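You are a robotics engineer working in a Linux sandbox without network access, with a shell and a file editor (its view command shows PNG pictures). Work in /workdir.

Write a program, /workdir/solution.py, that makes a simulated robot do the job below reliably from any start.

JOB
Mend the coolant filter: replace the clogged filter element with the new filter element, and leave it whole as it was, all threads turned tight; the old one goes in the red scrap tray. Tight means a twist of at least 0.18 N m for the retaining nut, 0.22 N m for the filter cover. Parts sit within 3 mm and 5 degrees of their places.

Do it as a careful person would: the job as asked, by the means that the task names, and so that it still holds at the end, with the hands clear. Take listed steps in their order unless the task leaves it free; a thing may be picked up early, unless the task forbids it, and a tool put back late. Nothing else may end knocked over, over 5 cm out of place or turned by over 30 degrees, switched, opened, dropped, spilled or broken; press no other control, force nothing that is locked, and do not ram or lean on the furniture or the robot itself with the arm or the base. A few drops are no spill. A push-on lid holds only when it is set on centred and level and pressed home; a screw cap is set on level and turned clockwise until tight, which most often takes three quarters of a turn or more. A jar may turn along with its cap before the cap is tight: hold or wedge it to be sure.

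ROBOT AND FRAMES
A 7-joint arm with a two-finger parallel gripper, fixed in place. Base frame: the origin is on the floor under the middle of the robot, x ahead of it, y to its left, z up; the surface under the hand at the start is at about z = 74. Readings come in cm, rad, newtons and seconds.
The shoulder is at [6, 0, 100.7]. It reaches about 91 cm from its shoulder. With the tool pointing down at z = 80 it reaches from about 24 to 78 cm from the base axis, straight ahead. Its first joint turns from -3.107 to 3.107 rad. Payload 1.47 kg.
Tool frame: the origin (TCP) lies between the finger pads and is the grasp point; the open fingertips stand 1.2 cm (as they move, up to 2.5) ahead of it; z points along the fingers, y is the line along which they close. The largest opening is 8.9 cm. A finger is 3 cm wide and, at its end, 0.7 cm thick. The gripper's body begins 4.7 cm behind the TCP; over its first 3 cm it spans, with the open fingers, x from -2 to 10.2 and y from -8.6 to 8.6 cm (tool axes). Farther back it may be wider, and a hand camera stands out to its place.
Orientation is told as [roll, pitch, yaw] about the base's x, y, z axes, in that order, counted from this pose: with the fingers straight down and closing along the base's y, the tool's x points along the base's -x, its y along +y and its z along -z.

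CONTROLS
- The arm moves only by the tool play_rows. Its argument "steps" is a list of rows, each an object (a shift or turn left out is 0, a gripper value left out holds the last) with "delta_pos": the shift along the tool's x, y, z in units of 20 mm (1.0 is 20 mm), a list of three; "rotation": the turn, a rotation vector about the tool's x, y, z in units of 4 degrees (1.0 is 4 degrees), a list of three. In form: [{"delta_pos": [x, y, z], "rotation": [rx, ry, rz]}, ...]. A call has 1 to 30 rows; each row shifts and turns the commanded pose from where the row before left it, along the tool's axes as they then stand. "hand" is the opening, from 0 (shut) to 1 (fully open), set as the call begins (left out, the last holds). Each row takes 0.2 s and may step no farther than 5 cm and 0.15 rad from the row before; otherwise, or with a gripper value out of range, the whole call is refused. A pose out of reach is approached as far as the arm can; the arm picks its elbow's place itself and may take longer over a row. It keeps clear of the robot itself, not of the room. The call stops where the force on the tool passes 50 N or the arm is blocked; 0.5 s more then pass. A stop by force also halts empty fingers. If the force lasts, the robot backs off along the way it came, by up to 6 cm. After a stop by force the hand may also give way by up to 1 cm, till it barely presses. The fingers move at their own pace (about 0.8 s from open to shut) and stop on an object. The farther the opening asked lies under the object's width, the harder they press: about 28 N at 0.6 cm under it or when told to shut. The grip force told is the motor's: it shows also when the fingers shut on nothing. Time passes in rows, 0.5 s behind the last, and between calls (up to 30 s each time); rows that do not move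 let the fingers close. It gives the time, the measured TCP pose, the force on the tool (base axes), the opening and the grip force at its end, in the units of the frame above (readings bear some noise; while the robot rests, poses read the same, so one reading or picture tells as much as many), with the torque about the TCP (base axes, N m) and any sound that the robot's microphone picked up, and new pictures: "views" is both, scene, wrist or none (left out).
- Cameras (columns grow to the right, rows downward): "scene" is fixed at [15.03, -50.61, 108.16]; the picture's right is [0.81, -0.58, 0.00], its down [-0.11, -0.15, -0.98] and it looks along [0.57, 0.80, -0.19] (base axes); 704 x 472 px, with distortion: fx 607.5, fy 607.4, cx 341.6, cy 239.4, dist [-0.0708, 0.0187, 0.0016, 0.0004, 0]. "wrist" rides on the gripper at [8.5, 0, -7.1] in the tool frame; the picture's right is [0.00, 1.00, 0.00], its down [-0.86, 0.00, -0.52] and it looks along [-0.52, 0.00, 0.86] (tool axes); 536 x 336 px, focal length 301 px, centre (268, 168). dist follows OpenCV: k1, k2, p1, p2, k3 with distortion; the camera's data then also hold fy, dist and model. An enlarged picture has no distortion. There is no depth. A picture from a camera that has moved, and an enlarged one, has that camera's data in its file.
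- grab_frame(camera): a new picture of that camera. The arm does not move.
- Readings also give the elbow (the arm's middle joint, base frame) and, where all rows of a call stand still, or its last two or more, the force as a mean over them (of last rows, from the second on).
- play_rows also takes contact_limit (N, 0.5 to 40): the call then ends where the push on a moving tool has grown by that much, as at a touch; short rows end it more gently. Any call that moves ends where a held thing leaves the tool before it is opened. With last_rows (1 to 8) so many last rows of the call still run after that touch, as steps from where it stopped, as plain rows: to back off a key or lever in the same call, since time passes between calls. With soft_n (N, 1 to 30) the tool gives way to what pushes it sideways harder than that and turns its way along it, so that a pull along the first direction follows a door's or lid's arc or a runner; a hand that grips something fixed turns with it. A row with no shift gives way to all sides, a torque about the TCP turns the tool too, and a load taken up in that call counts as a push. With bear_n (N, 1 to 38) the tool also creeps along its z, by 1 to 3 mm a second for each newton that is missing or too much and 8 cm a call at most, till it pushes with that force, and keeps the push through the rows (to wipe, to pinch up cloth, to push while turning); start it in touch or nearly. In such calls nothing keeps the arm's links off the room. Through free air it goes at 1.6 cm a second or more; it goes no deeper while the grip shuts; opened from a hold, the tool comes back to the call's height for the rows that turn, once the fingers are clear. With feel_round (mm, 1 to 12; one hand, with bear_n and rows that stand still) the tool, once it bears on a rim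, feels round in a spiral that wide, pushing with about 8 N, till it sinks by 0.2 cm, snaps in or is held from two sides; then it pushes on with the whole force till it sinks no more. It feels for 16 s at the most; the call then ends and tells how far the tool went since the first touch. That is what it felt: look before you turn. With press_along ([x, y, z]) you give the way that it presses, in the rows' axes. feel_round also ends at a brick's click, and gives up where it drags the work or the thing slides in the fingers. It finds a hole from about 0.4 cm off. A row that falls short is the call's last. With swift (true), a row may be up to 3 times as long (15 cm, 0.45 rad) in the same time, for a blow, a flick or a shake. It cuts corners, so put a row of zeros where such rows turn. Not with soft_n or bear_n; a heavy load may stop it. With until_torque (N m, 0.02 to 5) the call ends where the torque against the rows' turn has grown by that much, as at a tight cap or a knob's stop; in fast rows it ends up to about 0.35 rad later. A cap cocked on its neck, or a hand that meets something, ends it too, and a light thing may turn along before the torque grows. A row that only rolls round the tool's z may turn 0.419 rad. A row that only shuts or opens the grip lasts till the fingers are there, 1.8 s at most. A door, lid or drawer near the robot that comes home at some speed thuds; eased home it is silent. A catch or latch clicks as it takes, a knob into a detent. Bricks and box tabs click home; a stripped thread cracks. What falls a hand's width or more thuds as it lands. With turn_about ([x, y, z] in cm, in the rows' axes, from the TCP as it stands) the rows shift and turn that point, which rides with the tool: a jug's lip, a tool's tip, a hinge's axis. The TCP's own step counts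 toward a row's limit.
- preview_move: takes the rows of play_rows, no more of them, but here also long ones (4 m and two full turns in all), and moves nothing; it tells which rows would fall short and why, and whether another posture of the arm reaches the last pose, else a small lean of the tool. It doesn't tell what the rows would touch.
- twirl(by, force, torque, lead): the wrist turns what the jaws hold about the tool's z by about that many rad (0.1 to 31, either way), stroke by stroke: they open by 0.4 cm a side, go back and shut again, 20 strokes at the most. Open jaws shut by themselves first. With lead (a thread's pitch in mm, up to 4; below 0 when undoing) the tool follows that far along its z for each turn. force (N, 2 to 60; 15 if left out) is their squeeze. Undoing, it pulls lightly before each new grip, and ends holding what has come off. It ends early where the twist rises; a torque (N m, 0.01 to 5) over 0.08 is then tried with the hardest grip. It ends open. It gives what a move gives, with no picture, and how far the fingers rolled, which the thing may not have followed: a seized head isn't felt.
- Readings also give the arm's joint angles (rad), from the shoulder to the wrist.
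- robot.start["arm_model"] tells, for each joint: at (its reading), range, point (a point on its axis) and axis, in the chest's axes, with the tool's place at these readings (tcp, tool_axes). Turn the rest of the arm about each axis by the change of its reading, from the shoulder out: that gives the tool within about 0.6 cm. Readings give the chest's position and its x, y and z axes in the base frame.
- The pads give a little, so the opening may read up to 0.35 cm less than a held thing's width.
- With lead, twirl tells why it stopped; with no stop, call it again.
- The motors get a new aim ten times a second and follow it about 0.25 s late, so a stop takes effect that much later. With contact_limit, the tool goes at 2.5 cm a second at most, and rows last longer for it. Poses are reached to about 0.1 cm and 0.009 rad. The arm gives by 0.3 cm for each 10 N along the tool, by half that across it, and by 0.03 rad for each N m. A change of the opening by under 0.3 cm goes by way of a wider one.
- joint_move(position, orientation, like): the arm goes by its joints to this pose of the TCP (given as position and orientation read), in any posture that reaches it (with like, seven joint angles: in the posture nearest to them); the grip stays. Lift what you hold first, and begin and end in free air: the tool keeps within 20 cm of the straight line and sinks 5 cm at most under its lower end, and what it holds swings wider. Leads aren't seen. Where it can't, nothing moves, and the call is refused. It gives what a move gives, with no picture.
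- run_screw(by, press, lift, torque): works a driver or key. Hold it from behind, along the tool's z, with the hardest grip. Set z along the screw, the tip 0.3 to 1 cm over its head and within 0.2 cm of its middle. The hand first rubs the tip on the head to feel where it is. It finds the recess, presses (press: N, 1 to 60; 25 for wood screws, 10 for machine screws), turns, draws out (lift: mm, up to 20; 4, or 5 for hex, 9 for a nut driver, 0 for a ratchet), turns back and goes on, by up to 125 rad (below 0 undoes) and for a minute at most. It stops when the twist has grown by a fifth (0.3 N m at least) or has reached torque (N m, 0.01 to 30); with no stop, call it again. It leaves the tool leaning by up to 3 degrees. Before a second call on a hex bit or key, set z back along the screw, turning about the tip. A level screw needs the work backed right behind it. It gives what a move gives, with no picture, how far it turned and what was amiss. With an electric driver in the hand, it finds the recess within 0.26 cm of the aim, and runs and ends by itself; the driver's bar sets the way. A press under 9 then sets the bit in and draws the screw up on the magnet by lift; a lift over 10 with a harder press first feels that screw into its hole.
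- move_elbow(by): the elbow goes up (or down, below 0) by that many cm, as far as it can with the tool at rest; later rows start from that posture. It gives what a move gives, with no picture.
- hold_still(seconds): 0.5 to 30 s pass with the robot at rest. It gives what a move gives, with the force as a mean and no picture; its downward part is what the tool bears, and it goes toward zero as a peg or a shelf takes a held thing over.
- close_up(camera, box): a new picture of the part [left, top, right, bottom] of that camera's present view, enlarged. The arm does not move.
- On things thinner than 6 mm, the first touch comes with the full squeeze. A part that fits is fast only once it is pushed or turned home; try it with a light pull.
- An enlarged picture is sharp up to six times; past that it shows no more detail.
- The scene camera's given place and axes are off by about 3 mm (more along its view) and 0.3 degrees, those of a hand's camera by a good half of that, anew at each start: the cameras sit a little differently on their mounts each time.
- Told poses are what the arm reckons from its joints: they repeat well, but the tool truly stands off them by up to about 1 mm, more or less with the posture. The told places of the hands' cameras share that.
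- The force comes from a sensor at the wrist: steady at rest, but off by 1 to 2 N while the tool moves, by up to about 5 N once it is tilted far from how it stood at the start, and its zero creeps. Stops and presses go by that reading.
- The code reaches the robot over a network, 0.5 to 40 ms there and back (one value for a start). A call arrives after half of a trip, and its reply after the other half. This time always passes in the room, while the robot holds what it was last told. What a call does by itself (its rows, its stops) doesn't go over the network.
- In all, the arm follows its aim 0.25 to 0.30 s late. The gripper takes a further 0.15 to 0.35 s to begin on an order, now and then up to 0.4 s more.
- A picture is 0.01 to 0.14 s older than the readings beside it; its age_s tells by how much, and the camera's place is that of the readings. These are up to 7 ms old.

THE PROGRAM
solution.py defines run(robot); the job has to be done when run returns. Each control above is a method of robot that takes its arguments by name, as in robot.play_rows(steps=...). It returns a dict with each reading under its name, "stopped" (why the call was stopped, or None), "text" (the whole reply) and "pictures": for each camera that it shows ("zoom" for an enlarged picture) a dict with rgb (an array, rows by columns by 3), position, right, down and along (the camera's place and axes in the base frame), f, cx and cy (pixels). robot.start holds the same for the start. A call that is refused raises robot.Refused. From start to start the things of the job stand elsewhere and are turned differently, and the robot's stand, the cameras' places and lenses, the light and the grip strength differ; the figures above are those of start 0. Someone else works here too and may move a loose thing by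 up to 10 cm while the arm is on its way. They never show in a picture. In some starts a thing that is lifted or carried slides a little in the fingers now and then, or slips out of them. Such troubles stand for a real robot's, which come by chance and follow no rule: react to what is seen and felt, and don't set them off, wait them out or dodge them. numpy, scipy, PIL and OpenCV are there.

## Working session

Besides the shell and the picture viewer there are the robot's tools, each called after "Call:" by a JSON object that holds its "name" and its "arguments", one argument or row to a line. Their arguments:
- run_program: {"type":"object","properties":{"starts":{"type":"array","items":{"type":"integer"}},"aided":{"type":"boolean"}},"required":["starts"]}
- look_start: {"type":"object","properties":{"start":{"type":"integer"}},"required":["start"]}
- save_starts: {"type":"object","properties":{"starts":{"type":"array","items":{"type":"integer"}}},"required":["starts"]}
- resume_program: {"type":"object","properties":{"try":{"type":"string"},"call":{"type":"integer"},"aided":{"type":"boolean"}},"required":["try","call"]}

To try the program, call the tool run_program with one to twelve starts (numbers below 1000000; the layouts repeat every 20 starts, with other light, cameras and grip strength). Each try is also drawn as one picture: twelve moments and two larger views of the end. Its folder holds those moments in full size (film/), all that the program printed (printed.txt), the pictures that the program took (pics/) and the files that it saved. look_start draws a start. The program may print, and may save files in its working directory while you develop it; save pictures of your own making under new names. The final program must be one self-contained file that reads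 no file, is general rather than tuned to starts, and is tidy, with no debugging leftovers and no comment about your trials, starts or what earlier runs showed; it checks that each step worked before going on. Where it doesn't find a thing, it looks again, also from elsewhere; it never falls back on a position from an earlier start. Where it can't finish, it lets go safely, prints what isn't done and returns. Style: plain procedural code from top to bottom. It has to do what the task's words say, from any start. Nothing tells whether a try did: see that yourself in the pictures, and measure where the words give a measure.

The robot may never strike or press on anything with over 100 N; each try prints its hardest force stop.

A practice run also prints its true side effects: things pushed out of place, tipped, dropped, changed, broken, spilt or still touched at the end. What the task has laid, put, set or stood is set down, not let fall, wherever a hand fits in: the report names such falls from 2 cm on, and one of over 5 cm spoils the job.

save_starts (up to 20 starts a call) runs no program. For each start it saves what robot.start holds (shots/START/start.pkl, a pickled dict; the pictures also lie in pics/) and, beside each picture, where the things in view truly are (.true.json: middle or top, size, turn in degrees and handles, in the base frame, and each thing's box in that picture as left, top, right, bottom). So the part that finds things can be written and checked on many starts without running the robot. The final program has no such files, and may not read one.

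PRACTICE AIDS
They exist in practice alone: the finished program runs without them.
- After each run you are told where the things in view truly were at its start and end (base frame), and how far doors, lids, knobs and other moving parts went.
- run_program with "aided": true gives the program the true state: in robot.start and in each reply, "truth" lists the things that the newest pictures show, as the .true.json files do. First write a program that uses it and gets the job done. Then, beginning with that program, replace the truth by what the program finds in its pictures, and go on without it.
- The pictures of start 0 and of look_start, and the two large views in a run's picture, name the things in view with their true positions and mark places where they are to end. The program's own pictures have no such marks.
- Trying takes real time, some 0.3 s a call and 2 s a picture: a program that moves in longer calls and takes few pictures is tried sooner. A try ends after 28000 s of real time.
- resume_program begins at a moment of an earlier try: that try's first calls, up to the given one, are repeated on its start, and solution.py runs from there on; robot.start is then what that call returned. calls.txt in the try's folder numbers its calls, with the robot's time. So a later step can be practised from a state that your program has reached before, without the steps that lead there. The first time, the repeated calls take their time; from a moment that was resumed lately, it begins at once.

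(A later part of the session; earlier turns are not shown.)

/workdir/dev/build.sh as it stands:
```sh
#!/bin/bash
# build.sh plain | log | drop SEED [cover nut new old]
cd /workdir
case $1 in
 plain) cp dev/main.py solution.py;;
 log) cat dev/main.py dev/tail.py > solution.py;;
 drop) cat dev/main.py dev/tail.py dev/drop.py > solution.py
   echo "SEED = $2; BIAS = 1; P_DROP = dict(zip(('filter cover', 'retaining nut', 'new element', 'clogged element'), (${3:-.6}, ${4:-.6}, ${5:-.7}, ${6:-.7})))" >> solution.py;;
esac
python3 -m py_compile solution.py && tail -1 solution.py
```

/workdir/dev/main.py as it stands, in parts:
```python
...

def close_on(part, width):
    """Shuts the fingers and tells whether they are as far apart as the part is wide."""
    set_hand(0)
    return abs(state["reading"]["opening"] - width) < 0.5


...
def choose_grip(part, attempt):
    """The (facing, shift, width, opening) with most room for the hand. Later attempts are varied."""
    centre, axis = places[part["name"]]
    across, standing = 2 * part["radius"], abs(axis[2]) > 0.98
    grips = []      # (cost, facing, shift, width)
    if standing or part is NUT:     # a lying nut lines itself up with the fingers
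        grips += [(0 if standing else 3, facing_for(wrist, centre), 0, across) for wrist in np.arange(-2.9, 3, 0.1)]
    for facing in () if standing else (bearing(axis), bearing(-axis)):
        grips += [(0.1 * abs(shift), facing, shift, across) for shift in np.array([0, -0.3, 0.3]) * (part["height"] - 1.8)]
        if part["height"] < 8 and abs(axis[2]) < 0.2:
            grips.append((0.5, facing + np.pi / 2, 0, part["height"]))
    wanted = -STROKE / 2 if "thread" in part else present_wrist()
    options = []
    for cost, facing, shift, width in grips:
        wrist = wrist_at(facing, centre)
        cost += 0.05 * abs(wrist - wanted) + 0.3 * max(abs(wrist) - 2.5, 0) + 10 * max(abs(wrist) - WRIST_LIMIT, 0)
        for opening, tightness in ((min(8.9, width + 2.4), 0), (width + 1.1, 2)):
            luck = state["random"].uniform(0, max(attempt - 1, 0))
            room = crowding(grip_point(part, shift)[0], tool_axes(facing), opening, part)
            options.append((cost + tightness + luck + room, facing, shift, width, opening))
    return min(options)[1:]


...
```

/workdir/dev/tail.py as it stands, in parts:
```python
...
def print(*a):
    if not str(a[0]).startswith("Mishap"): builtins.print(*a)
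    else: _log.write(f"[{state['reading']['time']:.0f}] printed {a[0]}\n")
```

```bash
cd /workdir; sed -n 850,1260p dev/main.py
```

```text
        if np.linalg.norm(seen - centre) > 1.5 or abs(seen_axis @ axis) < 0.9:
            return False
        if height is None:
            return True
        point = grip_point(part, shift * np.sign(seen_axis @ axis))[0]
        swung = 0 if abs(axis[2]) > 0.7 else wrap(2 * (bearing(seen_axis) - bearing(axis))) / 2
        wrist = present_wrist()
        turn = np.clip(wrap(facing + swung - heading()), wrist - WRIST_LIMIT, wrist + WRIST_LIMIT)
        move(point * FLAT + state["position"] * UP, turn=turn)
        if move(point + UP * height, step=0.5, contact_limit=2.5) and state["position"][2] > point[2] + 0.6:
            return False


def is_screwed_on():
    """Pulls lightly at what the fingers hold. A part that comes along stays lifted."""
    before = state["reading"]
    rise(0.45)
    pull = min(before["force"][2], state["idle"]["force"][2]) - state["reading"]["force"][2]
    risen = state["reading"]["position"][2] - before["position"][2]
    holds = pull > 2.5 and risen < 0.35
    if holds:
        rise(-0.45)
    return holds


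def stroke(part, angle, **options):
    """Turns a threaded part, following its thread; above zero undoes it."""
    return move(state["position"] + UP * part["pitch"] * angle / (2 * np.pi), turn=angle, **options)


def regrip(part, wrist):
    """Opens a little, centres on the post, winds the wrist and grips again."""
    set_hand(2 * part["radius"] + 1.4)
    centred = state["position"] * UP + state["post"]
    if np.linalg.norm(centred - state["position"]) > 0.04:
        move(centred)
    wind_wrist(wrist)
    state["idle"] = state["reading"]
    if not close_on(part, 2 * part["radius"]):
        places.pop(part["name"], None)
        raise Mishap(f"the {part['name']} is not between the fingers")


def take_off_post(part):
    """Grips a part that sits on the filter, unscrews it as far as needed and lifts it clear of the stud."""
    point = grip_point(part)[0]
    set_hand(2 * part["radius"] + 1.8)
    travel(point + UP * 5, facing_for(-STROKE / 2, point))
    if move(point, step=0.5, contact_limit=4):
        places.pop(part["name"])
        raise Mishap(f"the fingers do not get around the {part['name']}")
    for _ in range(14):
        regrip(part, STROKE / 2 if "thread" in part else -STROKE / 2)
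        if "thread" not in part:
            break
        stroke(part, STROKE)
        if not is_screwed_on():
            break
    else:
        raise Mishap(f"the {part['name']} does not come off")
    places[part["name"]] = state["position"] - UP * (part["grip"] + part["height"] / 2), UP
    hold(part)
    lift_to(on_post(STUD_TOP + 1.5 + part["height"] + part["grip"]))


def grip_aslant(part, facing, tilt, middle, width):
    """Grips a loose part with the tool tilted, so that its middle comes to this point of the tool frame."""
    grip = places[part["name"]][0] - tool_axes(facing, tilt) @ middle
    grip[2] = max(grip[2], state["bench"] + 2.9)
    set_hand(width + 2.2)
    move(above(grip, 14), turn=wrap(facing - heading()), tilt=tilt)
    move(grip + UP * 5)
    move(grip, step=0.3, contact_limit=3)
    if not close_on(part, width):
        places.pop(part["name"])
        raise Mishap(f"the slanting grip missed the {part['name']}")
    hold(part)
    lift_to(state["position"] + UP * 2)


def bring_into_reach(part):
    """Fetches a part that is too far out or in for a grip from above, with the tool leaning toward it."""
    centre = places[part["name"]][0]
    outward = bearing(centre - state["shoulder"])
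    beyond = (centre - within_reach(centre)) @ level(outward)
    back = -np.sign(beyond) * level(outward)
    travel(within_reach(above(centre, 18)) + 4 * back, outward)
    if beyond > 0:
        move(above(centre, 14) + 5 * back, tilt=-0.8)
    if not spot(look(), part):
        raise Mishap(f"the {part['name']} is not where it was seen")
    centre, axis = places[part["name"]]
    lying, ways = abs(axis[2]) < 0.7, 4 if part["height"] < 8 else 2
    facing = outward + lying * wrap(ways * (bearing(axis) - outward)) / ways
    by_ends = lying and abs(level(facing) @ axis) < 0.5
    lean = np.clip((beyond + 2 * np.sign(beyond)) / (22 * np.cos(facing - outward) + 0.1), -CAMERA_LOW, 0.8)
    grip_aslant(part, facing, -lean, (0, 0, 1.5), part["height"] if by_ends else 2 * part["radius"])
    points = centre + np.outer(np.arange(16, 5, -1), back)
    point = next((point for point in points if distance(point) > 7), points[-1])
    move(state["position"] + point - centre, step=1.5)
    lower_to(point)
    move(within_reach(above(state["position"], 16)), tilt=0)


def pick(part):
    """Takes the part from above, wherever and however it is."""
    for attempt in range(8):
        if state["held"]:
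            return
        if part["name"] not in places:
            find(part)
        centre, axis = places[part["name"]]
        if is_on_post(centre) and axis[2] > 0.995:
            return take_off_post(part)
        if np.linalg.norm(centre - within_reach(centre)) > 0.2:
            bring_into_reach(part)
            continue
        facing, shift, width, opening = choose_grip(part, attempt)
        reached = reach_for(part, facing, shift, opening)
        if reached and close_on(part, width):
            if part is NUT and abs(places[part["name"]][1][2]) > 0.7:
                flange_up = state["reading"]["opening"] > 2.8
                places[part["name"]] = places[part["name"]][0], -UP if flange_up else UP
            hold(part)
            return lift_to(state["position"] + UP * 3)
        if reached:
            set_hand(opening)
            places.pop(part["name"])
        rise(6)
    raise Mishap(f"the {part['name']} cannot be gripped")


def lower_to(point):
    """Lowers the held part until it rests at this point of the bench or tray, lets go and rises."""
    held = state["held"]
    axis = state["axes"] @ held["axis"]
    centre = resting(held["part"], point, axis)
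    goal = centre - state["axes"] @ held["centre"]
    move(goal + UP * 3)
    if not move(goal - UP * 2.5, step=0.2, contact_limit=3):
        raise Mishap(f"the {held['part']['name']} does not come to rest")
    state["held"] = None
    places[held["part"]["name"]] = centre, axis
    set_hand(held["width"] + 2)
    rise(9)


def hover(point, height, facing=None):
    """Carries the held part to this height over its resting place at the point."""
    held = state["held"]
    goal = resting(held["part"], point, state["axes"] @ held["axis"]) + UP * held["centre"][2]
    travel(goal + UP * height, best_facing(goal, held["width"] + 2) if facing is None else facing)


def put(point, facing=None):
    """Carries the held part to this point and sets it down as it hangs."""
    hover(point, 3, facing)
    lower_to(point)


def turning_place(part):
    """A bare spot and a facing at which hand and arm have room for both slanting grips."""
    held, state["held"] = state["held"], None
    spots = state["spots"]
    options = []
    for facing in np.arange(0, 2 * np.pi, np.pi / 8):
        cost = 0.5 * np.maximum(8 - state["room"], 0) + 0.5 * np.maximum(8 - distance(spots + UP), 0)
        cost += 0.02 * np.linalg.norm(spots - on_post(0), axis=1)
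        cost += state["random"].uniform(0, 0.2, len(spots))
        for tilt, height in ((0, part["radius"]), (CAMERA_LOW, part["radius"]), (CAMERA_HIGH, part["height"] / 2)):
            axes = tool_axes(facing, tilt)
            grips = spots + UP * height - axes @ (part["aslant"] if tilt else (0, 0, 1))
            cost += crowding(grips, axes, 2 * part["radius"] + 3)
            stretch = np.linalg.norm(grips - 25 * axes[:, 2] - state["shoulder"], axis=1)
            cost += 0.1 * np.maximum(np.abs(stretch - 48) - 10, 0)
        options += [(cost[k] + 0.2 * abs(wrist_at(facing, spots[k])), spots[k], facing) for k in np.argsort(cost)[:2]]
    state["held"] = held
    for _, point, facing in sorted(options, key=lambda option: option[0]):
        roll = present_wrist() - wrist_at(facing, point)
        poses = [(state["position"], tool_axes(heading() + roll * k)) for k in (1 / 3, 2 / 3, 1)]
        poses += [(point + UP * height, tool_axes(facing, tilt)) for height, tilt in (
            (14, 0), (14, CAMERA_LOW), (4, CAMERA_LOW), (14, CAMERA_LOW), (14, CAMERA_HIGH), (4, CAMERA_HIGH))]
        if "would fall short" not in state["robot"].preview_move(steps=rows_to(poses)[0]):
            return point, facing
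    raise Mishap(f"no room to stand the {part['name']} up")


def quarter_turn(part):
    """Stands the held part up if it lies, or lays it down if it is upside down, by a slanting grip."""
    held = state["held"]
    lying = abs(held["axis"][2]) < 0.7
    first, second = (CAMERA_LOW, CAMERA_HIGH) if lying else (CAMERA_HIGH, CAMERA_LOW)
    point, facing = turning_place(part)
    if not is_two_ended(part) and held["axis"][0] < 0:
        held["axis"] = -held["axis"]
    put(point, facing + bearing(held["axis"]) if lying else facing)
    travel(above(point, max(10, part["height"] + 4)), facing)
    expected = places[part["name"]][1]
    if not spot(look(), part) or abs(places[part["name"]][1] @ expected) < 0.9:
        return
    centre, axis = places[part["name"]]
    axis = axis * np.sign(axis @ expected)
    places[part["name"]] = centre, axis
    grip_aslant(part, bearing(axis) if lying else facing, first, part["aslant"], 2 * part["radius"])
    swept = np.linalg.norm(part["aslant"]) + np.hypot(part["height"] / 2, part["radius"])
    move(above(state["position"], swept + 2), step=1.5)
    move(above(point, swept + 2), tilt=second)
    lower_to(point)
    move(above(state["position"], 16), tilt=0)


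def take_upright(part):
    for _ in range(5):
        pick(part)
        axis = state["held"]["axis"]
        if (-axis[2] if is_two_ended(part) else abs(axis[2])) > 0.7:
            return
        quarter_turn(part)
    raise Mishap(f"the {part['name']} cannot be stood up")


# ---------------------------------------------------------------- the steps of the job

def park(part):
    """Stands the part on a free spot of the bench."""
    take_upright(part)
    put(free_spot())
    if not spot(look(), part) or places[part["name"]][1][2] < 0.98:
        raise Mishap(f"the {part['name']} does not stand where it was put")


def scrap(part):
    """Sets the part down in the middle of the scrap tray."""
    pick(part)
    for _ in range(3):
        hover(places[TRAY["name"]][0], 6)
        if not spot(look(), TRAY):
            find(TRAY)
        elif is_over(TRAY, state["position"], 2):
            break
    put(places[TRAY["name"]][0])
    view = look()
    if not spot(view, part) or not is_over(TRAY, places[part["name"]][0], 1):
        raise Mishap(f"the {part['name']} is not in the tray")


def bring_over_post(part):
    """Holds the part upright over the stud and checks that it sits true in the fingers."""
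    take_upright(part)
    if abs(state["held"]["axis"][2]) < 0.98:
        raise Mishap(f"the {part['name']} sits askew in the fingers")
    point = on_post(STUD_TOP + 2 + part["height"] + part["grip"])
    travel(point, facing_for(-STROKE / 2 if "thread" in part else np.clip(present_wrist(), -2.5, 2.5), point))
    position, axes = measured()
    view = look()
    middles = [position - UP * (part["grip"] + part["height"] / 2 + slid) for slid in (0, 0.8)]
    straight = best_of(refine(view, part, middle, UP, [axes[:, 0] * 0.1, UP * 0.7]) for middle in middles)[0]
    score, centre, axis = best_of(refine(view, part, middle, UP, [axes[:, 0] * 0.6, UP * 0.7], axes[:, 1] * 0.08)
                                  for middle in middles)
    off = (centre - axis * part["height"] / 2 - position) @ axes[:, 0]
    if score > max(0.33, straight + 0.1) and abs(off) > 0.6:
        raise Mishap(f"the {part['name']} sits askew in the fingers")


def check_seated(part, tolerance):
    """Lets go of a fitted part and feels whether its top is at the right height."""
    state["held"] = None
    set_hand(2 * part["radius"] + 2)
    top = part["seat"] + part["height"]
    off = feel_top(top) - top
    places[part["name"]] = seated(part)[0] + UP * off, UP
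    if abs(off) > tolerance:
        raise Mishap(f"the {part['name']} is not down on its seat")


def slide_on(part):
    """Guides the element down the post onto its seat."""
    bring_over_post(part)
    home = on_post(part["seat"] + part["height"] + part["grip"])
    for _ in range(3):
        stuck = move(state["position"] * FLAT + UP * (home[2] + 5), step=0.2, contact_limit=10, soft_n=1)
        if not stuck:
            move(state["position"] * FLAT + UP * (home[2] - 0.6), step=0.3, contact_limit=5, soft_n=1)
            break
        play([], bear_n=6, feel_round=4)
    if state["position"][2] > home[2] + 2:
        raise Mishap(f"the {part['name']} does not go down the post")
    check_seated(part, 0.3)


def start_thread(part):
    """Sets the held part on its thread and turns until a light pull shows that the thread has taken."""
    home = on_post(part["seat"] + part["height"] + part["grip"])
    state["idle"] = state["reading"]
    for attempt in range(3):
        wind_wrist(-STROKE / 2)
        if not move(state["position"] * FLAT + UP * (home[2] - 0.3), step=0.2, contact_limit=5, soft_n=1):
            raise Mishap(f"the {part['name']} does not meet its thread")
        if attempt:
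            play([], bear_n=6, feel_round=3)
        if state["position"][2] > home[2] + part["thread"] + 2:
            continue
        rise(-0.15)
        stroke(part, -STROKE, rate=0.17, until_torque=0.15)
        rise(0.1)
        if is_screwed_on():
            return
    raise Mishap(f"the {part['name']}'s thread does not take")


def pull_tight(part):
    """Turns on in small steps, reading the twist. Tells whether it came up to what is wanted."""
    twists = []
    for _ in range(24):
        move(turn=-0.04)
        twists.append(state["reading"]["ft_torque"][2] - state["idle"]["ft_torque"][2])
        if twists[-1] > part["twist"]:
            return True
        if len(twists) > 5 and max(twists[-4:]) < 0.07:
            return False
    return max(twists) > 0.8 * part["twist"]    # the fingers slip round at this twist


def screw_on(part):
    """Screws the part down stroke by stroke and pulls it tight."""
    bring_over_post(part)
    start_thread(part)
    state["held"] = None
    home = on_post(part["seat"] + part["height"] + part["grip"])
    set_hand(2 * part["radius"] + 1.4)
    move(home + UP * (part["thread"] - part["pitch"]), step=0.5, contact_limit=5)
    for _ in range(14):
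        regrip(part, -STROKE / 2)
        if stroke(part, -STROKE, rate=0.17, until_torque=0.1):
            regrip(part, min(state["reading"]["joint angles"][6], 1.5))
            if pull_tight(part):
                return check_seated(part, 0.25)
    raise Mishap(f"the {part['name']} does not come tight")


def get_clear():
    """After a mishap: opens empty fingers, lifts the hand clear and turns it straight down."""
    start = state["position"]
    height = 25 if "post" in state and is_on_post(start) else 16
    clear = within_reach(above(start, max(height, start[2] - state["bench"] + 2)))
    if state["held"]:
        lift_to(clear)
    else:
        set_hand(state["reading"]["opening"] + 2)
        move(clear, step=1.0)
    move(tilt=0)


def persist(step, *parts):
    """Does a step, and does it again after a mishap; a part that would not go on is set down for a new grip."""
    deadline = state["reading"]["time"] + 1200
    for attempt in range(12):
        try:
            if attempt:
                get_clear()
                if state["held"] and step in (slide_on, screw_on):
                    park(*parts)
            return step(*parts)
        except (Mishap, state["robot"].Refused) as mishap:
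            print(f"Mishap: {mishap}.")
        if state["reading"]["time"] > deadline:
            break
    raise Mishap("too many mishaps")


def withdraw():
    """Sets down whatever is still held and takes the hand away from the work."""
    get_clear()
    if state["held"]:
        put(free_spot())
    move(above(state["position"], CEILING))
    set_hand(8.9)


def run(robot):
    state.clear()
    state.update(robot=robot, reading=robot.start, held=None, tilt=0.0, bench=ROUGH_BENCH,
                 random=np.random.default_rng(0),
                 shoulder=np.array(robot.start["chest position"]) + (6, 0, 0))
    state["position"], state["axes"] = measured()
    steps = [("find the things", survey),
             ("take the cover off", park, COVER),
             ("take the nut off", park, NUT),
             ("put the clogged element in the scrap tray", scrap, OLD),
             ("fit the new element", slide_on, NEW),
             ("screw the nut tight", screw_on, NUT),
             ("screw the cover tight", screw_on, COVER)]
    try:
        while steps:
            persist(*steps[0][1:])
            steps.pop(0)
    except (Mishap, robot.Refused) as trouble:
        print(f"Stopped: {trouble}. Not done: {'; '.join(step[0] for step in steps)}.")
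    try:
        withdraw()
    except (Mishap, robot.Refused) as trouble:
        print(f"The hand could not be withdrawn: {trouble}.")
```

```bash
cd /workdir; awk 'length>120 {print FILENAME": "FNR": "length}' dev/main.py; python3 - <<'E'
import ast,re
src=open('dev/main.py').read()
t=ast.parse(src)
names=[n.name for n in t.body if isinstance(n,(ast.FunctionDef,ast.ClassDef))]
for n in t.body:
    if isinstance(n,ast.Assign):
        for x in ast.walk(n.targets[0]):
            if isinstance(x,ast.Name): names.append(x.id)
for n in names:
    c=len(re.findall(r'\b'+n+r'\b',src))
    if c<2: print('unused',n)
for f in t.body:
    if isinstance(f,ast.FunctionDef):
        st={x.id for x in ast.walk(f) if isinstance(x,ast.Name) and isinstance(x.ctx,ast.Store)}|{a.arg for a in f.args.args}
        ld={x.id for x in ast.walk(f) if isinstance(x,ast.Name) and isinstance(x.ctx,ast.Load)}
        u=st-ld-{'_'}
        if u: print(f.name,u)
        import builtins
        und=ld-st-set(names)-set(dir(builtins))-{'np','cv2','Rotation','options'}
        lam={a.arg for x in ast.walk(f) if isinstance(x,ast.Lambda) for a in x.args.args}|{x.name for x in ast.walk(f) if isinstance(x,ast.ExceptHandler)}
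        if und-lam: print('undefined',f.name,und-lam)
for c in re.findall(r'^    "(\w+)": \(\(',src,re.M):
    if len(re.findall('"'+c+'"',src))<2: print('colour unused',c)
E
```

```text
dev/main.py: 820: 123
unused run
close_on {'part'}
undefined persist {'parts'}
```

```bash
cd /workdir; cp dev/main.py dev/main_036.py; python3 - <<'E'
s=open('dev/main.py').read()
s=s.replace("""        grips += [(0.1 * abs(shift), facing, shift, across) for shift in np.array([0, -0.3, 0.3]) * (part["height"] - 1.8)]
""","""        shifts = np.array([0, -0.3, 0.3]) * (part["height"] - 1.8)
        grips += [(0.1 * abs(shift), facing, shift, across) for shift in shifts]
""")
s=s.replace("def close_on(part, width):","def close_on(width):").replace("close_on(part, ","close_on(")
s=s.replace('''"""Shuts the fingers and tells whether they are as far apart as the part is wide."""''','''"""Shuts the fingers and tells whether they stopped on something of this width."""''')
open('dev/main.py','w').write(s)
E
grep -n "close_on" dev/*.py | grep -v main_0; dev/build.sh plain; cmp solution.py dev/main.py && echo same
```

```text
dev/main.py:777:def close_on(width):
dev/main.py:889:    if not close_on(2 * part["radius"]):
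dev/main.py:924:    if not close_on(width):
dev/main.py:970:        if reached and close_on(width):
dev/sol_020.py:674:def close_on(part, width):
dev/sol_020.py:754:    if not close_on(part, 2 * part["radius"]):
dev/sol_020.py:794:        if width and close_on(part, width):
dev/sol_020.py:879:    if not close_on(part, 2 * part["radius"]):
dev/sol_020.py:1092:for _n in "fit_near fit_on_post spot feel_top free_spot close_on reach_for pull_tight turning_place".split(): _wrap(_n)
dev/tail.py:26:for _n in "choose_grip fit_near fit_on_post spot feel_top free_spot close_on pull_tight turning_place".split(): _wrap(_n)
        print(f"The hand could not be withdrawn: {trouble}.")
same
```

Call:
{"name": "run_program", "arguments": {
  "starts": [100,101,102,103,104,105,106,107,108,109],
  "aided": false
}}

```text
start 100: the program ran to its end; ended at 570 s after 295 calls; force stops 0; side effects: none; picture: runs/037_start100/film.png
truly, at the start (base frame, cm): filter element middle [67.7, -5.9, 77.6], turned -109.0 degrees; retaining nut middle [62.0, 5.0, 86.1], turned -90.0 degrees; filter cover middle [62.0, 5.0, 83.5], turned -90.0 degrees; clogged filter element middle [62.0, 5.0, 81.6], turned -90.0 degrees; red scrap tray top [63.0, 33.0, 74.4], turned -90.0 degrees
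truly, at the end (base frame, cm): filter element middle [62.0, 5.0, 81.6], turned -99.0 degrees; retaining nut middle [62.0, 5.0, 86.1], turned 29.0 degrees; filter cover middle [62.0, 5.0, 83.5], turned -12.0 degrees; clogged filter element middle [63.1, 33.0, 78.0], turned -65.0 degrees; red scrap tray top [63.0, 33.0, 74.4], turned -90.0 degrees; leaflet middle [91.2, 7.8, 87.3], turned -92.0 degrees; scrap tray middle [63.0, 33.0, 75.7], turned -90.0 degrees

start 101: the program ran to its end; ended at 563 s after 288 calls; force stops 0; side effects: none; picture: runs/037_start101/film.png
truly, at the start (base frame, cm): filter element middle [45.5, -13.7, 77.6], turned -73.0 degrees; retaining nut middle [57.0, 5.0, 86.1], turned -90.0 degrees; filter cover middle [57.0, 5.0, 83.5], turned -90.0 degrees; clogged filter element middle [57.0, 5.0, 81.6], turned -90.0 degrees; red scrap tray top [58.0, 33.0, 74.4], turned -90.0 degrees
truly, at the end (base frame, cm): filter element middle [57.0, 5.1, 81.6], turned -48.0 degrees; retaining nut middle [57.0, 5.0, 86.1], turned 29.0 degrees; filter cover middle [57.0, 5.0, 83.5], turned -13.0 degrees; clogged filter element middle [58.2, 32.9, 78.0], turned -64.0 degrees; red scrap tray top [58.0, 33.0, 74.4], turned -90.0 degrees; leaflet middle [83.4, 1.3, 87.3], turned -103.0 degrees; scrap tray middle [58.0, 33.0, 75.7], turned -90.0 degrees

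start 102: the program ran to its end; ended at 553 s after 289 calls; force stops 0; side effects: none; picture: runs/037_start102/film.png
truly, at the start (base frame, cm): filter element middle [66.2, 11.6, 77.6], turned 175.0 degrees; retaining nut middle [57.0, 10.0, 86.1], turned -90.0 degrees; filter cover middle [57.0, 10.0, 83.5], turned -90.0 degrees; clogged filter element middle [57.0, 10.0, 81.6], turned -90.0 degrees; red scrap tray top [58.0, 38.0, 74.4], turned -90.0 degrees
truly, at the end (base frame, cm): filter element middle [57.0, 10.0, 81.6], turned 175.0 degrees; retaining nut middle [57.0, 10.0, 86.1], turned 32.0 degrees; filter cover middle [57.0, 10.0, 83.5], turned -16.0 degrees; clogged filter element middle [58.3, 37.9, 78.0], turned -65.0 degrees; red scrap tray top [58.0, 38.0, 74.4], turned -90.0 degrees; leaflet middle [80.6, 6.2, 87.3], turned -91.0 degrees; scrap tray middle [58.0, 38.0, 75.7], turned -90.0 degrees

start 103: the program ran to its end; ended at 589 s after 310 calls; force stops 0; side effects: none; picture: runs/037_start103/film.png
truly, at the start (base frame, cm): filter element middle [54.3, -8.6, 77.6], turned 134.0 degrees; retaining nut middle [62.0, 0.0, 86.1], turned -90.0 degrees; filter cover middle [62.0, 0.0, 83.5], turned -90.0 degrees; clogged filter element middle [62.0, 0.0, 81.6], turned -90.0 degrees; red scrap tray top [63.0, 28.0, 74.4], turned -90.0 degrees
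truly, at the end (base frame, cm): filter element middle [62.1, 0.0, 81.6], turned 143.0 degrees; retaining nut middle [62.0, 0.0, 86.1], turned 25.0 degrees; filter cover middle [62.0, 0.0, 83.5], turned -15.0 degrees; clogged filter element middle [63.1, 27.9, 78.0], turned -64.0 degrees; red scrap tray top [63.0, 28.0, 74.4], turned -90.0 degrees; leaflet middle [89.7, 3.7, 87.3], turned -100.0 degrees; scrap tray middle [63.0, 28.0, 75.7], turned -90.0 degrees
Mishap: the retaining nut slipped out of the fingers.

start 104: the program ran to its end; ended at 586 s after 300 calls; force stops 0; side effects: none; picture: runs/037_start104/film.png
truly, at the start (base frame, cm): filter element middle [44.1, -5.6, 77.6], turned -171.0 degrees; retaining nut middle [57.0, 0.0, 86.1], turned -90.0 degrees; filter cover middle [57.0, 0.0, 83.5], turned -90.0 degrees; clogged filter element middle [57.0, 0.0, 81.6], turned -90.0 degrees; red scrap tray top [58.0, 28.0, 74.4], turned -90.0 degrees
truly, at the end (base frame, cm): filter element middle [57.0, 0.0, 81.6], turned -163.0 degrees; retaining nut middle [57.0, 0.0, 86.1], turned 19.0 degrees; filter cover middle [57.0, 0.0, 83.5], turned -1.0 degrees; clogged filter element middle [58.2, 27.9, 78.0], turned -58.0 degrees; red scrap tray top [58.0, 28.0, 74.4], turned -90.0 degrees; leaflet middle [84.7, 5.2, 87.3], turned -98.0 degrees; scrap tray middle [58.0, 28.0, 75.7], turned -90.0 degrees

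start 105: the program ran to its end; ended at 573 s after 303 calls; force stops 0; side effects: none; picture: runs/037_start105/film.png
truly, at the start (base frame, cm): filter element middle [54.0, -20.4, 77.6], turned 163.0 degrees; retaining nut middle [57.0, -10.0, 86.1], turned -90.0 degrees; filter cover middle [57.0, -10.0, 83.5], turned -90.0 degrees; clogged filter element middle [57.0, -10.0, 81.6], turned -90.0 degrees; red scrap tray top [58.0, 18.0, 74.4], turned -90.0 degrees
truly, at the end (base frame, cm): filter element middle [57.0, -10.0, 81.6], turned 175.0 degrees; retaining nut middle [57.0, -10.0, 86.1], turned 17.0 degrees; filter cover middle [57.0, -10.0, 83.5], turned -13.0 degrees; clogged filter element middle [58.2, 17.9, 78.0], turned -60.0 degrees; red scrap tray top [58.0, 18.0, 74.4], turned -90.0 degrees; leaflet middle [85.5, -4.3, 87.3], turned -86.0 degrees; scrap tray middle [58.0, 18.0, 75.7], turned -90.0 degrees

start 106: the program ran to its end; ended at 572 s after 298 calls; force stops 0; side effects: none; picture: runs/037_start106/film.png
truly, at the start (base frame, cm): filter element middle [50.3, -17.0, 77.6], turned -80.0 degrees; retaining nut middle [62.0, 0.0, 86.1], turned -90.0 degrees; filter cover middle [62.0, 0.0, 83.5], turned -90.0 degrees; clogged filter element middle [62.0, 0.0, 81.6], turned -90.0 degrees; red scrap tray top [63.0, 28.0, 74.4], turned -90.0 degrees; scrap tray middle [63.0, 28.0, 75.7], turned -90.0 degrees
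truly, at the end (base frame, cm): filter element middle [62.0, 0.0, 81.6], turned -59.0 degrees; retaining nut middle [62.0, 0.0, 86.1], turned 18.0 degrees; filter cover middle [62.0, 0.0, 83.5], turned -15.0 degrees; clogged filter element middle [63.2, 27.9, 78.0], turned -64.0 degrees; red scrap tray top [63.0, 28.0, 74.4], turned -90.0 degrees; leaflet middle [81.5, -8.9, 87.3], turned -77.0 degrees; scrap tray middle [63.0, 28.0, 75.7], turned -90.0 degrees

start 107: the program ran to its end; ended at 567 s after 296 calls; force stops 0; side effects: none; picture: runs/037_start107/film.png
truly, at the start (base frame, cm): filter element middle [49.8, -27.7, 77.6], turned 45.0 degrees; retaining nut middle [57.0, 0.0, 86.1], turned -90.0 degrees; filter cover middle [57.0, 0.0, 83.5], turned -90.0 degrees; clogged filter element middle [57.0, 0.0, 81.6], turned -90.0 degrees; red scrap tray top [58.0, 28.0, 74.4], turned -90.0 degrees
truly, at the end (base frame, cm): filter element middle [57.0, 0.0, 81.6], turned 85.0 degrees; retaining nut middle [57.0, 0.0, 86.1], turned 21.0 degrees; filter cover middle [57.0, 0.0, 83.5], turned -15.0 degrees; clogged filter element middle [58.0, 27.9, 78.0], turned -62.0 degrees; red scrap tray top [58.0, 28.0, 74.4], turned -90.0 degrees; leaflet middle [84.2, -0.9, 87.3], turned -78.0 degrees; scrap tray middle [58.0, 28.0, 75.7], turned -90.0 degrees

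start 108: the program ran to its end; ended at 576 s after 298 calls; force stops 0; side effects: none; picture: runs/037_start108/film.png
truly, at the start (base frame, cm): filter element middle [23.5, -48.2, 77.6], turned 158.0 degrees; retaining nut middle [47.4, -40.3, 86.1], turned -135.0 degrees; filter cover middle [47.4, -40.3, 83.5], turned -135.0 degrees; clogged filter element middle [47.4, -40.3, 81.6], turned -135.0 degrees; red scrap tray top [67.9, -21.2, 74.4], turned -135.0 degrees
truly, at the end (base frame, cm): filter element middle [47.4, -40.3, 81.6], turned -177.0 degrees; retaining nut middle [47.4, -40.3, 86.1], turned -22.0 degrees; filter cover middle [47.4, -40.3, 83.5], turned -59.0 degrees; clogged filter element middle [67.9, -21.5, 78.0], turned -110.0 degrees; red scrap tray top [67.9, -21.2, 74.4], turned -135.0 degrees; leaflet middle [66.9, -54.2, 87.3], turned -126.0 degrees; scrap tray middle [67.9, -21.2, 75.7], turned -135.0 degrees

start 109: the program ran to its end; ended at 552 s after 292 calls; force stops 0; side effects: none; picture: runs/037_start109/film.png
truly, at the start (base frame, cm): filter element middle [65.7, -13.4, 77.6], turned 47.0 degrees; retaining nut middle [57.0, 0.0, 86.1], turned -90.0 degrees; filter cover middle [57.0, 0.0, 83.5], turned -90.0 degrees; clogged filter element middle [57.0, 0.0, 81.6], turned -90.0 degrees; red scrap tray top [58.0, 28.0, 74.4], turned -90.0 degrees
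truly, at the end (base frame, cm): filter element middle [57.0, 0.1, 81.6], turned 60.0 degrees; retaining nut middle [57.0, 0.0, 86.1], turned 24.0 degrees; filter cover middle [57.0, 0.0, 83.5], turned -16.0 degrees; clogged filter element middle [58.3, 27.9, 78.0], turned -56.0 degrees; red scrap tray top [58.0, 28.0, 74.4], turned -90.0 degrees; leaflet middle [83.0, 10.2, 87.3], turned -95.0 degrees; scrap tray middle [58.0, 28.0, 75.7], turned -90.0 degrees
```

View /workdir/runs/037_start103/film.png

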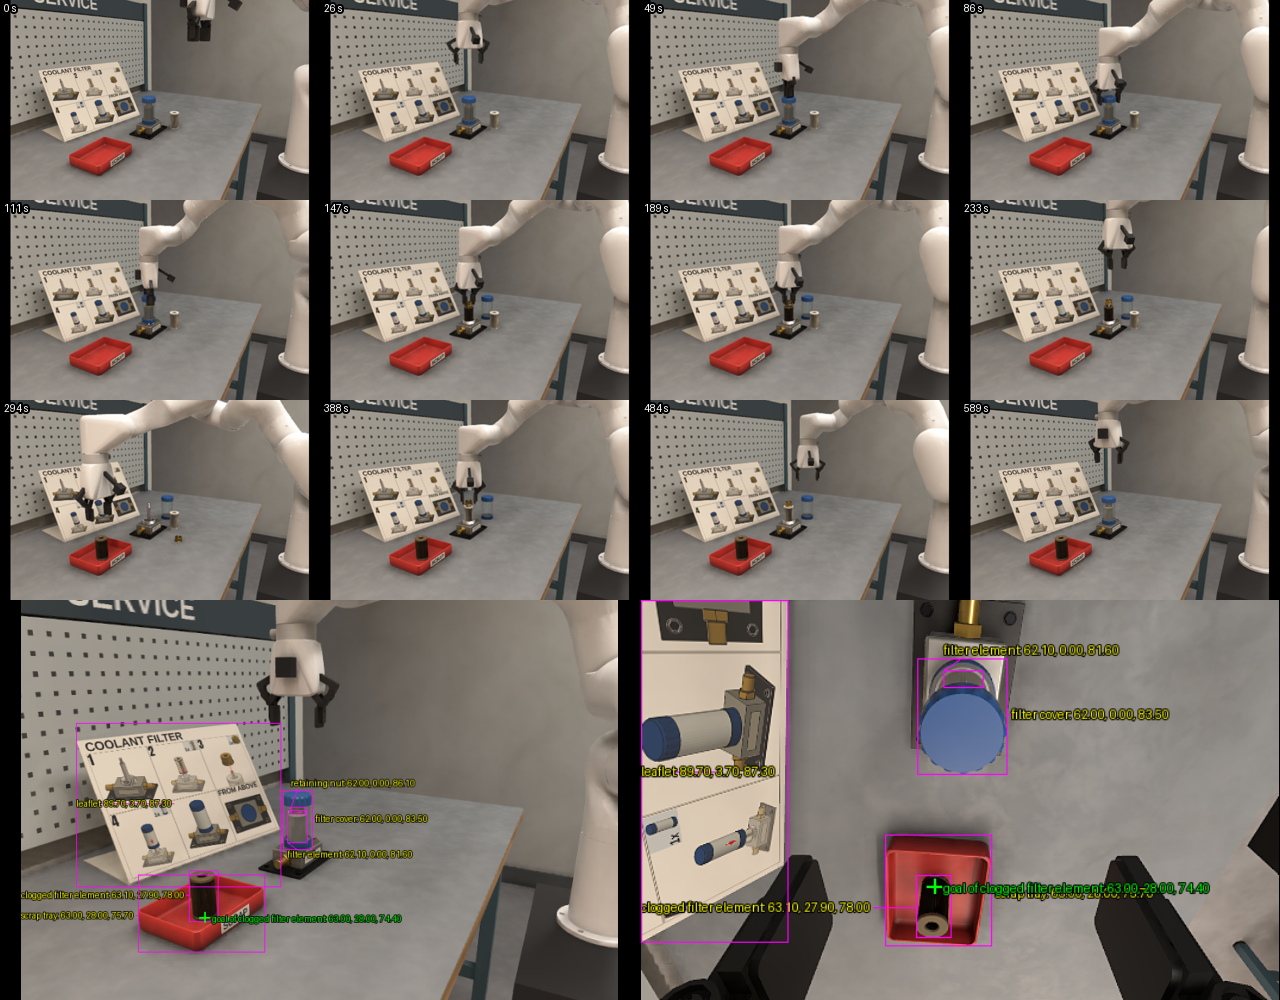

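```bash
cd /workdir; ls runs/037_start103; tail -32 runs/037_start103/calls.txt | cut -c1-260; cat runs/037_start103/printed.txt; cat dev/tail.py
```

```text
calls.txt
film
film.png
pics
printed.txt
solution.py
279 526.5 s play_rows
280 528.2 s play_rows
281 534.7 s play_rows
282 535.9 s play_rows
283 539.0 s play_rows
284 540.8 s play_rows
285 549.7 s play_rows
286 551.1 s play_rows
287 554.2 s play_rows
288 556.1 s play_rows
289 563.9 s play_rows
290 565.0 s play_rows
291 565.8 s play_rows
292 566.6 s play_rows
293 568.5 s play_rows
294 569.2 s play_rows
295 570.0 s play_rows
296 570.7 s play_rows
297 571.5 s play_rows
298 572.2 s play_rows
299 573.0 s play_rows
300 573.8 s play_rows
301 575.1 s play_rows
302 576.1 s play_rows
303 577.8 s play_rows
304 582.0 s play_rows
305 583.0 s play_rows
306 584.3 s play_rows
307 585.9 s play_rows
308 586.6 s play_rows
309 587.6 s play_rows
310 589.1 s play_rows
Mishap: the retaining nut slipped out of the fingers.


# ================= development only
import functools, pickle, time as _time, traceback as _tb
_log = open("log.txt", "w")
def L(*a, out=False):
    s = " ".join(str(np.round(x, 2)) if isinstance(x, (float, np.ndarray, np.floating)) else str(x) for x in a)
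    s = f"[{state['reading']['time']:.0f}] " + s
    _log.write(s + "\n"); _log.flush()
    if out: print(s)
def _short(x):
    if isinstance(x, dict) and "name" in x: return x["name"]
    if isinstance(x, dict) and "rgb" in x: return f"v{x.get('n')}"
    if isinstance(x, (tuple, list)): return "(" + ",".join(str(_short(y)) for y in x[:4]) + ")"
    if isinstance(x, (float, np.ndarray, np.floating)): return np.round(x, 2)
    return x
def _wrap(name, result=True):
    f = globals()[name]
    @functools.wraps(f)
    def g(*a, **k):
        if not result: L(">", name, *map(_short, a))
        r = f(*a, **k)
        if result: L(" ", name, *map(_short, a), "=", _short(r))
        return r
    globals()[name] = g
for _n in "choose_grip fit_near fit_on_post spot feel_top free_spot close_on pull_tight turning_place".split(): _wrap(_n)
for _n in "survey park scrap slide_on screw_on find quarter_turn put get_clear bring_over_post start_thread bring_into_reach".split(): _wrap(_n, False)
_look = look; _count = [0]
def look():
    v = _look(); v["n"] = _count[0]; _count[0] += 1
    return v
_play = play
def play(poses, **o):
    try: return _play(poses, **o)
    finally:
        r = state["reading"]
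        L("     play", len(poses), o or "", "->", *r["position"], "F", *r["force"], "Tz", r["ft_torque"][2], "op", r["opening"], "j", np.array(r["joint angles"]), (r["stopped"] or "")[:40], r.get("sound", ""))
_init = Mishap.__init__
def _minit(self, m):
    _init(self, m); L("MISHAP", m)
Mishap.__init__ = _minit
_reach = reach_for
def reach_for(part, *a):
    before = places[part["name"]]; r = _reach(part, *a)
    if not r: L("reach failed", part["name"], "dz", state["position"][2] - before[0][2], "was", _short(before), "now", _short(places.get(part["name"], "-")))
    return r
_best = best_of
_run = run
_survey = survey
def survey():
    _survey(); L("survey", state["bench"], state["post"], state["camera"], {k: _short(v) for k, v in places.items()})
    pickle.dump({k: state[k] for k in ("bench", "post", "camera", "cast", "spots", "room", "shoulder")} | {"places": places}, open("state.pkl", "wb"))
_refine = refine
def refine(view, thing, centre, axis, shifts, turns=(), spread=1.0):
    r = _refine(view, thing, centre, axis, shifts, turns, spread)
    if state["held"] and state["held"]["part"] is thing:
        p, A = measured(); L("  inhand", thing["name"], r[0], A.T @ (r[1] - p), A.T @ r[2])
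    return r
_tp = take_posture
def take_posture(point, wrist):
    try: return _tp(point, wrist)
    finally:
        r = state["reading"]
        L("     play J", point, "->", *r["position"], "F", *r["force"], "Tz", r["ft_torque"][2], "op", r["opening"], "j", np.array(r["joint angles"]), (r["stopped"] or "")[:40], r.get("sound", ""))
_search = search
def search(view, thing, stances):
    r = _search(view, thing, stances)
    L("  search", f"v{view['n']}", thing["name"], _short(best_of(r)))
    return r

import builtins
def print(*a):
    if not str(a[0]).startswith("Mishap"): builtins.print(*a)
    else: _log.write(f"[{state['reading']['time']:.0f}] printed {a[0]}\n")
```

```bash
cd /workdir; cp solution.py dev/final_037.py; dev/build.sh log
```

```text
    else: _log.write(f"[{state['reading']['time']:.0f}] printed {a[0]}\n")
```

Call:
{"name": "run_program", "arguments": {
  "starts": [104,110,111,112,113,114,115,116,117,118,119],
  "aided": false
}}

```text
start 104: the program ran to its end; ended at 565 s after 300 calls; force stops 0; side effects: none; picture: runs/038_start104/film.png
truly, at the start (base frame, cm): filter element middle [44.1, -5.6, 77.6], turned -171.0 degrees; retaining nut middle [57.0, 0.0, 86.1], turned -90.0 degrees; filter cover middle [57.0, 0.0, 83.5], turned -90.0 degrees; clogged filter element middle [57.0, 0.0, 81.6], turned -90.0 degrees; red scrap tray top [58.0, 28.0, 74.4], turned -90.0 degrees
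truly, at the end (base frame, cm): filter element middle [57.0, 0.0, 81.6], turned -163.0 degrees; retaining nut middle [57.0, 0.0, 86.1], turned 26.0 degrees; filter cover middle [57.0, 0.0, 83.5], turned -15.0 degrees; clogged filter element middle [58.2, 27.9, 78.0], turned -62.0 degrees; red scrap tray top [58.0, 28.0, 74.4], turned -90.0 degrees; leaflet middle [84.7, 5.2, 87.3], turned -98.0 degrees; scrap tray middle [58.0, 28.0, 75.7], turned -90.0 degrees

start 110: the program ran to its end; ended at 556 s after 293 calls; force stops 0; side effects: none; picture: runs/038_start110/film.png
truly, at the start (base frame, cm): filter element middle [59.9, 46.3, 77.6], turned 161.0 degrees; retaining nut middle [50.9, 43.8, 86.1], turned -45.0 degrees; filter cover middle [50.9, 43.8, 83.5], turned -45.0 degrees; clogged filter element middle [50.9, 43.8, 81.6], turned -45.0 degrees; red scrap tray top [31.8, 64.3, 74.4], turned -45.0 degrees
truly, at the end (base frame, cm): filter element middle [51.0, 43.8, 81.6], turned 165.0 degrees; retaining nut middle [50.9, 43.8, 86.1], turned 72.0 degrees; filter cover middle [50.9, 43.8, 83.5], turned 30.0 degrees; clogged filter element middle [32.3, 64.5, 78.0], turned -21.0 degrees; red scrap tray top [31.8, 64.3, 74.4], turned -45.0 degrees; leaflet middle [77.9, 55.7, 87.3], turned -54.0 degrees; scrap tray middle [31.8, 64.3, 75.7], turned -45.0 degrees

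start 111: the program ran to its end; ended at 558 s after 286 calls; force stops 0; side effects: none; picture: runs/038_start111/film.png
truly, at the start (base frame, cm): filter element middle [51.5, -19.7, 77.6], turned 113.0 degrees; retaining nut middle [57.0, 5.0, 86.1], turned -90.0 degrees; filter cover middle [57.0, 5.0, 83.5], turned -90.0 degrees; clogged filter element middle [57.0, 5.0, 81.6], turned -90.0 degrees; red scrap tray top [58.0, 33.0, 74.4], turned -90.0 degrees; scrap tray middle [58.0, 33.0, 75.7], turned -90.0 degrees
truly, at the end (base frame, cm): filter element middle [57.0, 5.0, 81.6], turned 135.0 degrees; retaining nut middle [57.0, 5.0, 86.1], turned 28.0 degrees; filter cover middle [57.0, 5.0, 83.5], turned -11.0 degrees; clogged filter element middle [58.3, 32.9, 78.0], turned -63.0 degrees; red scrap tray top [58.0, 33.0, 74.4], turned -90.0 degrees; leaflet middle [81.0, 12.0, 87.3], turned -81.0 degrees; scrap tray middle [58.0, 33.0, 75.7], turned -90.0 degrees

start 112: the program ran to its end; ended at 559 s after 292 calls; force stops 0; side effects: none; picture: runs/038_start112/film.png
truly, at the start (base frame, cm): filter element middle [65.0, 4.1, 77.6], turned 43.0 degrees; retaining nut middle [57.0, 10.0, 86.1], turned -90.0 degrees; filter cover middle [57.0, 10.0, 83.5], turned -90.0 degrees; clogged filter element middle [57.0, 10.0, 81.6], turned -90.0 degrees; red scrap tray top [58.0, 38.0, 74.4], turned -90.0 degrees
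truly, at the end (base frame, cm): filter element middle [57.0, 10.0, 81.6], turned 49.0 degrees; retaining nut middle [57.0, 10.0, 86.1], turned 31.0 degrees; filter cover middle [57.0, 10.0, 83.5], turned -13.0 degrees; clogged filter element middle [58.1, 37.9, 78.0], turned -66.0 degrees; red scrap tray top [58.0, 38.0, 74.4], turned -90.0 degrees; leaflet middle [86.6, 18.3, 87.3], turned -83.0 degrees; scrap tray middle [58.0, 38.0, 75.7], turned -90.0 degrees

start 113: the program ran to its end; ended at 749 s after 396 calls; force stops 0; side effects: none; picture: runs/038_start113/film.png
truly, at the start (base frame, cm): filter element middle [47.3, 24.8, 77.6], turned 84.0 degrees; retaining nut middle [54.4, 40.3, 86.1], turned -45.0 degrees; filter cover middle [54.4, 40.3, 83.5], turned -45.0 degrees; clogged filter element middle [54.4, 40.3, 81.6], turned -45.0 degrees; red scrap tray top [35.4, 60.8, 74.4], turned -45.0 degrees
truly, at the end (base frame, cm): filter element middle [54.5, 40.3, 81.6], turned 93.0 degrees; retaining nut middle [54.4, 40.3, 86.1], turned 143.0 degrees; filter cover middle [54.4, 40.3, 83.5], turned 28.0 degrees; clogged filter element middle [35.4, 60.7, 78.0], turned -20.0 degrees; red scrap tray top [35.4, 60.8, 74.4], turned -45.0 degrees; leaflet middle [70.6, 56.8, 87.3], turned -38.0 degrees; scrap tray middle [35.4, 60.8, 75.7], turned -45.0 degrees

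start 114: the program ran to its end; ended at 565 s after 295 calls; force stops 0; side effects: none; picture: runs/038_start114/film.png
truly, at the start (base frame, cm): filter element middle [60.5, -12.8, 77.6], turned 23.0 degrees; retaining nut middle [62.0, 0.0, 86.1], turned -90.0 degrees; filter cover middle [62.0, 0.0, 83.5], turned -90.0 degrees; clogged filter element middle [62.0, 0.0, 81.6], turned -90.0 degrees; red scrap tray top [63.0, 28.0, 74.4], turned -90.0 degrees
truly, at the end (base frame, cm): filter element middle [62.0, 0.0, 81.6], turned 38.0 degrees; retaining nut middle [62.0, 0.0, 86.1], turned 29.0 degrees; filter cover middle [62.0, 0.0, 83.5], turned -15.0 degrees; clogged filter element middle [63.2, 27.9, 78.0], turned -64.0 degrees; red scrap tray top [63.0, 28.0, 74.4], turned -90.0 degrees; leaflet middle [88.9, -2.3, 87.3], turned -80.0 degrees; scrap tray middle [63.0, 28.0, 75.7], turned -90.0 degrees

start 115: the program ran to its end; ended at 587 s after 305 calls; force stops 0; side effects: none; picture: runs/038_start115/film.png
truly, at the start (base frame, cm): filter element middle [60.2, -26.6, 77.6], turned -107.0 degrees; retaining nut middle [62.0, -5.0, 86.1], turned -90.0 degrees; filter cover middle [62.0, -5.0, 83.5], turned -90.0 degrees; clogged filter element middle [62.0, -5.0, 81.6], turned -90.0 degrees; red scrap tray top [63.0, 23.0, 74.4], turned -90.0 degrees
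truly, at the end (base frame, cm): filter element middle [62.0, -4.9, 81.6], turned -86.0 degrees; retaining nut middle [62.0, -5.0, 86.1], turned 24.0 degrees; filter cover middle [62.0, -5.0, 83.5], turned -15.0 degrees; clogged filter element middle [63.1, 22.9, 78.0], turned -63.0 degrees; red scrap tray top [63.0, 23.0, 74.4], turned -90.0 degrees; leaflet middle [84.9, 7.1, 87.3], turned -91.0 degrees; scrap tray middle [63.0, 23.0, 75.7], turned -90.0 degrees

start 116: the program ran to its end; ended at 564 s after 299 calls; force stops 0; side effects: none; picture: runs/038_start116/film.png
truly, at the start (base frame, cm): filter element middle [48.5, -8.1, 77.6], turned -86.0 degrees; retaining nut middle [57.0, 0.0, 86.1], turned -90.0 degrees; filter cover middle [57.0, 0.0, 83.5], turned -90.0 degrees; clogged filter element middle [57.0, 0.0, 81.6], turned -90.0 degrees; red scrap tray top [58.0, 28.0, 74.4], turned -90.0 degrees
truly, at the end (base frame, cm): filter element middle [57.0, 0.0, 81.6], turned -75.0 degrees; retaining nut middle [57.0, 0.0, 86.1], turned 17.0 degrees; filter cover middle [57.0, 0.0, 83.5], turned -23.0 degrees; clogged filter element middle [58.3, 27.9, 78.0], turned -62.0 degrees; red scrap tray top [58.0, 28.0, 74.4], turned -90.0 degrees; leaflet middle [78.1, -12.4, 87.3], turned -70.0 degrees; scrap tray middle [58.0, 28.0, 75.7], turned -90.0 degrees

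start 117: the program ran to its end; ended at 565 s after 293 calls; force stops 0; side effects: none; picture: runs/038_start117/film.png
truly, at the start (base frame, cm): filter element middle [48.5, -11.0, 77.6], turned 91.0 degrees; retaining nut middle [62.0, 0.0, 86.1], turned -90.0 degrees; filter cover middle [62.0, 0.0, 83.5], turned -90.0 degrees; clogged filter element middle [62.0, 0.0, 81.6], turned -90.0 degrees; red scrap tray top [63.0, 28.0, 74.4], turned -90.0 degrees
truly, at the end (base frame, cm): filter element middle [62.0, 0.1, 81.6], turned 105.0 degrees; retaining nut middle [62.0, 0.0, 86.1], turned 23.0 degrees; filter cover middle [62.0, 0.0, 83.5], turned -17.0 degrees; clogged filter element middle [63.1, 27.9, 78.0], turned -64.0 degrees; red scrap tray top [63.0, 28.0, 74.4], turned -90.0 degrees; leaflet middle [89.5, -10.4, 87.3], turned -81.0 degrees; scrap tray middle [63.0, 28.0, 75.7], turned -90.0 degrees

start 118: the program ran to its end; ended at 552 s after 305 calls; force stops 0; side effects: none; picture: runs/038_start118/film.png
truly, at the start (base frame, cm): filter element middle [49.5, -13.1, 77.6], turned 25.0 degrees; retaining nut middle [57.0, 5.0, 86.1], turned -90.0 degrees; filter cover middle [57.0, 5.0, 83.5], turned -90.0 degrees; clogged filter element middle [57.0, 5.0, 81.6], turned -90.0 degrees
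truly, at the end (base frame, cm): filter element middle [57.0, 5.0, 81.6], turned 44.0 degrees; retaining nut middle [57.0, 5.0, 86.1], turned -15.0 degrees; filter cover middle [57.0, 5.0, 83.5], turned -17.0 degrees; clogged filter element middle [58.2, 32.9, 78.0], turned -63.0 degrees; red scrap tray top [58.0, 33.0, 74.4], turned -90.0 degrees; leaflet middle [85.3, -3.7, 87.3], turned -88.0 degrees; scrap tray middle [58.0, 33.0, 75.7], turned -90.0 degrees

start 119: the program ran to its end; ended at 567 s after 296 calls; force stops 0; side effects: none; picture: runs/038_start119/film.png
truly, at the start (base frame, cm): filter element middle [71.6, -8.6, 77.6], turned 18.0 degrees; retaining nut middle [62.0, -5.0, 86.1], turned -90.0 degrees; filter cover middle [62.0, -5.0, 83.5], turned -90.0 degrees; clogged filter element middle [62.0, -5.0, 81.6], turned -90.0 degrees; red scrap tray top [63.0, 23.0, 74.4], turned -90.0 degrees
truly, at the end (base frame, cm): filter element middle [62.0, -5.0, 81.6], turned 20.0 degrees; retaining nut middle [62.0, -5.0, 86.1], turned 20.0 degrees; filter cover middle [62.0, -5.0, 83.5], turned -15.0 degrees; clogged filter element middle [63.2, 22.8, 78.0], turned -62.0 degrees; red scrap tray top [63.0, 23.0, 74.4], turned -90.0 degrees; leaflet middle [85.7, -16.2, 87.3], turned -90.0 degrees; scrap tray middle [63.0, 23.0, 75.7], turned -90.0 degrees
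```

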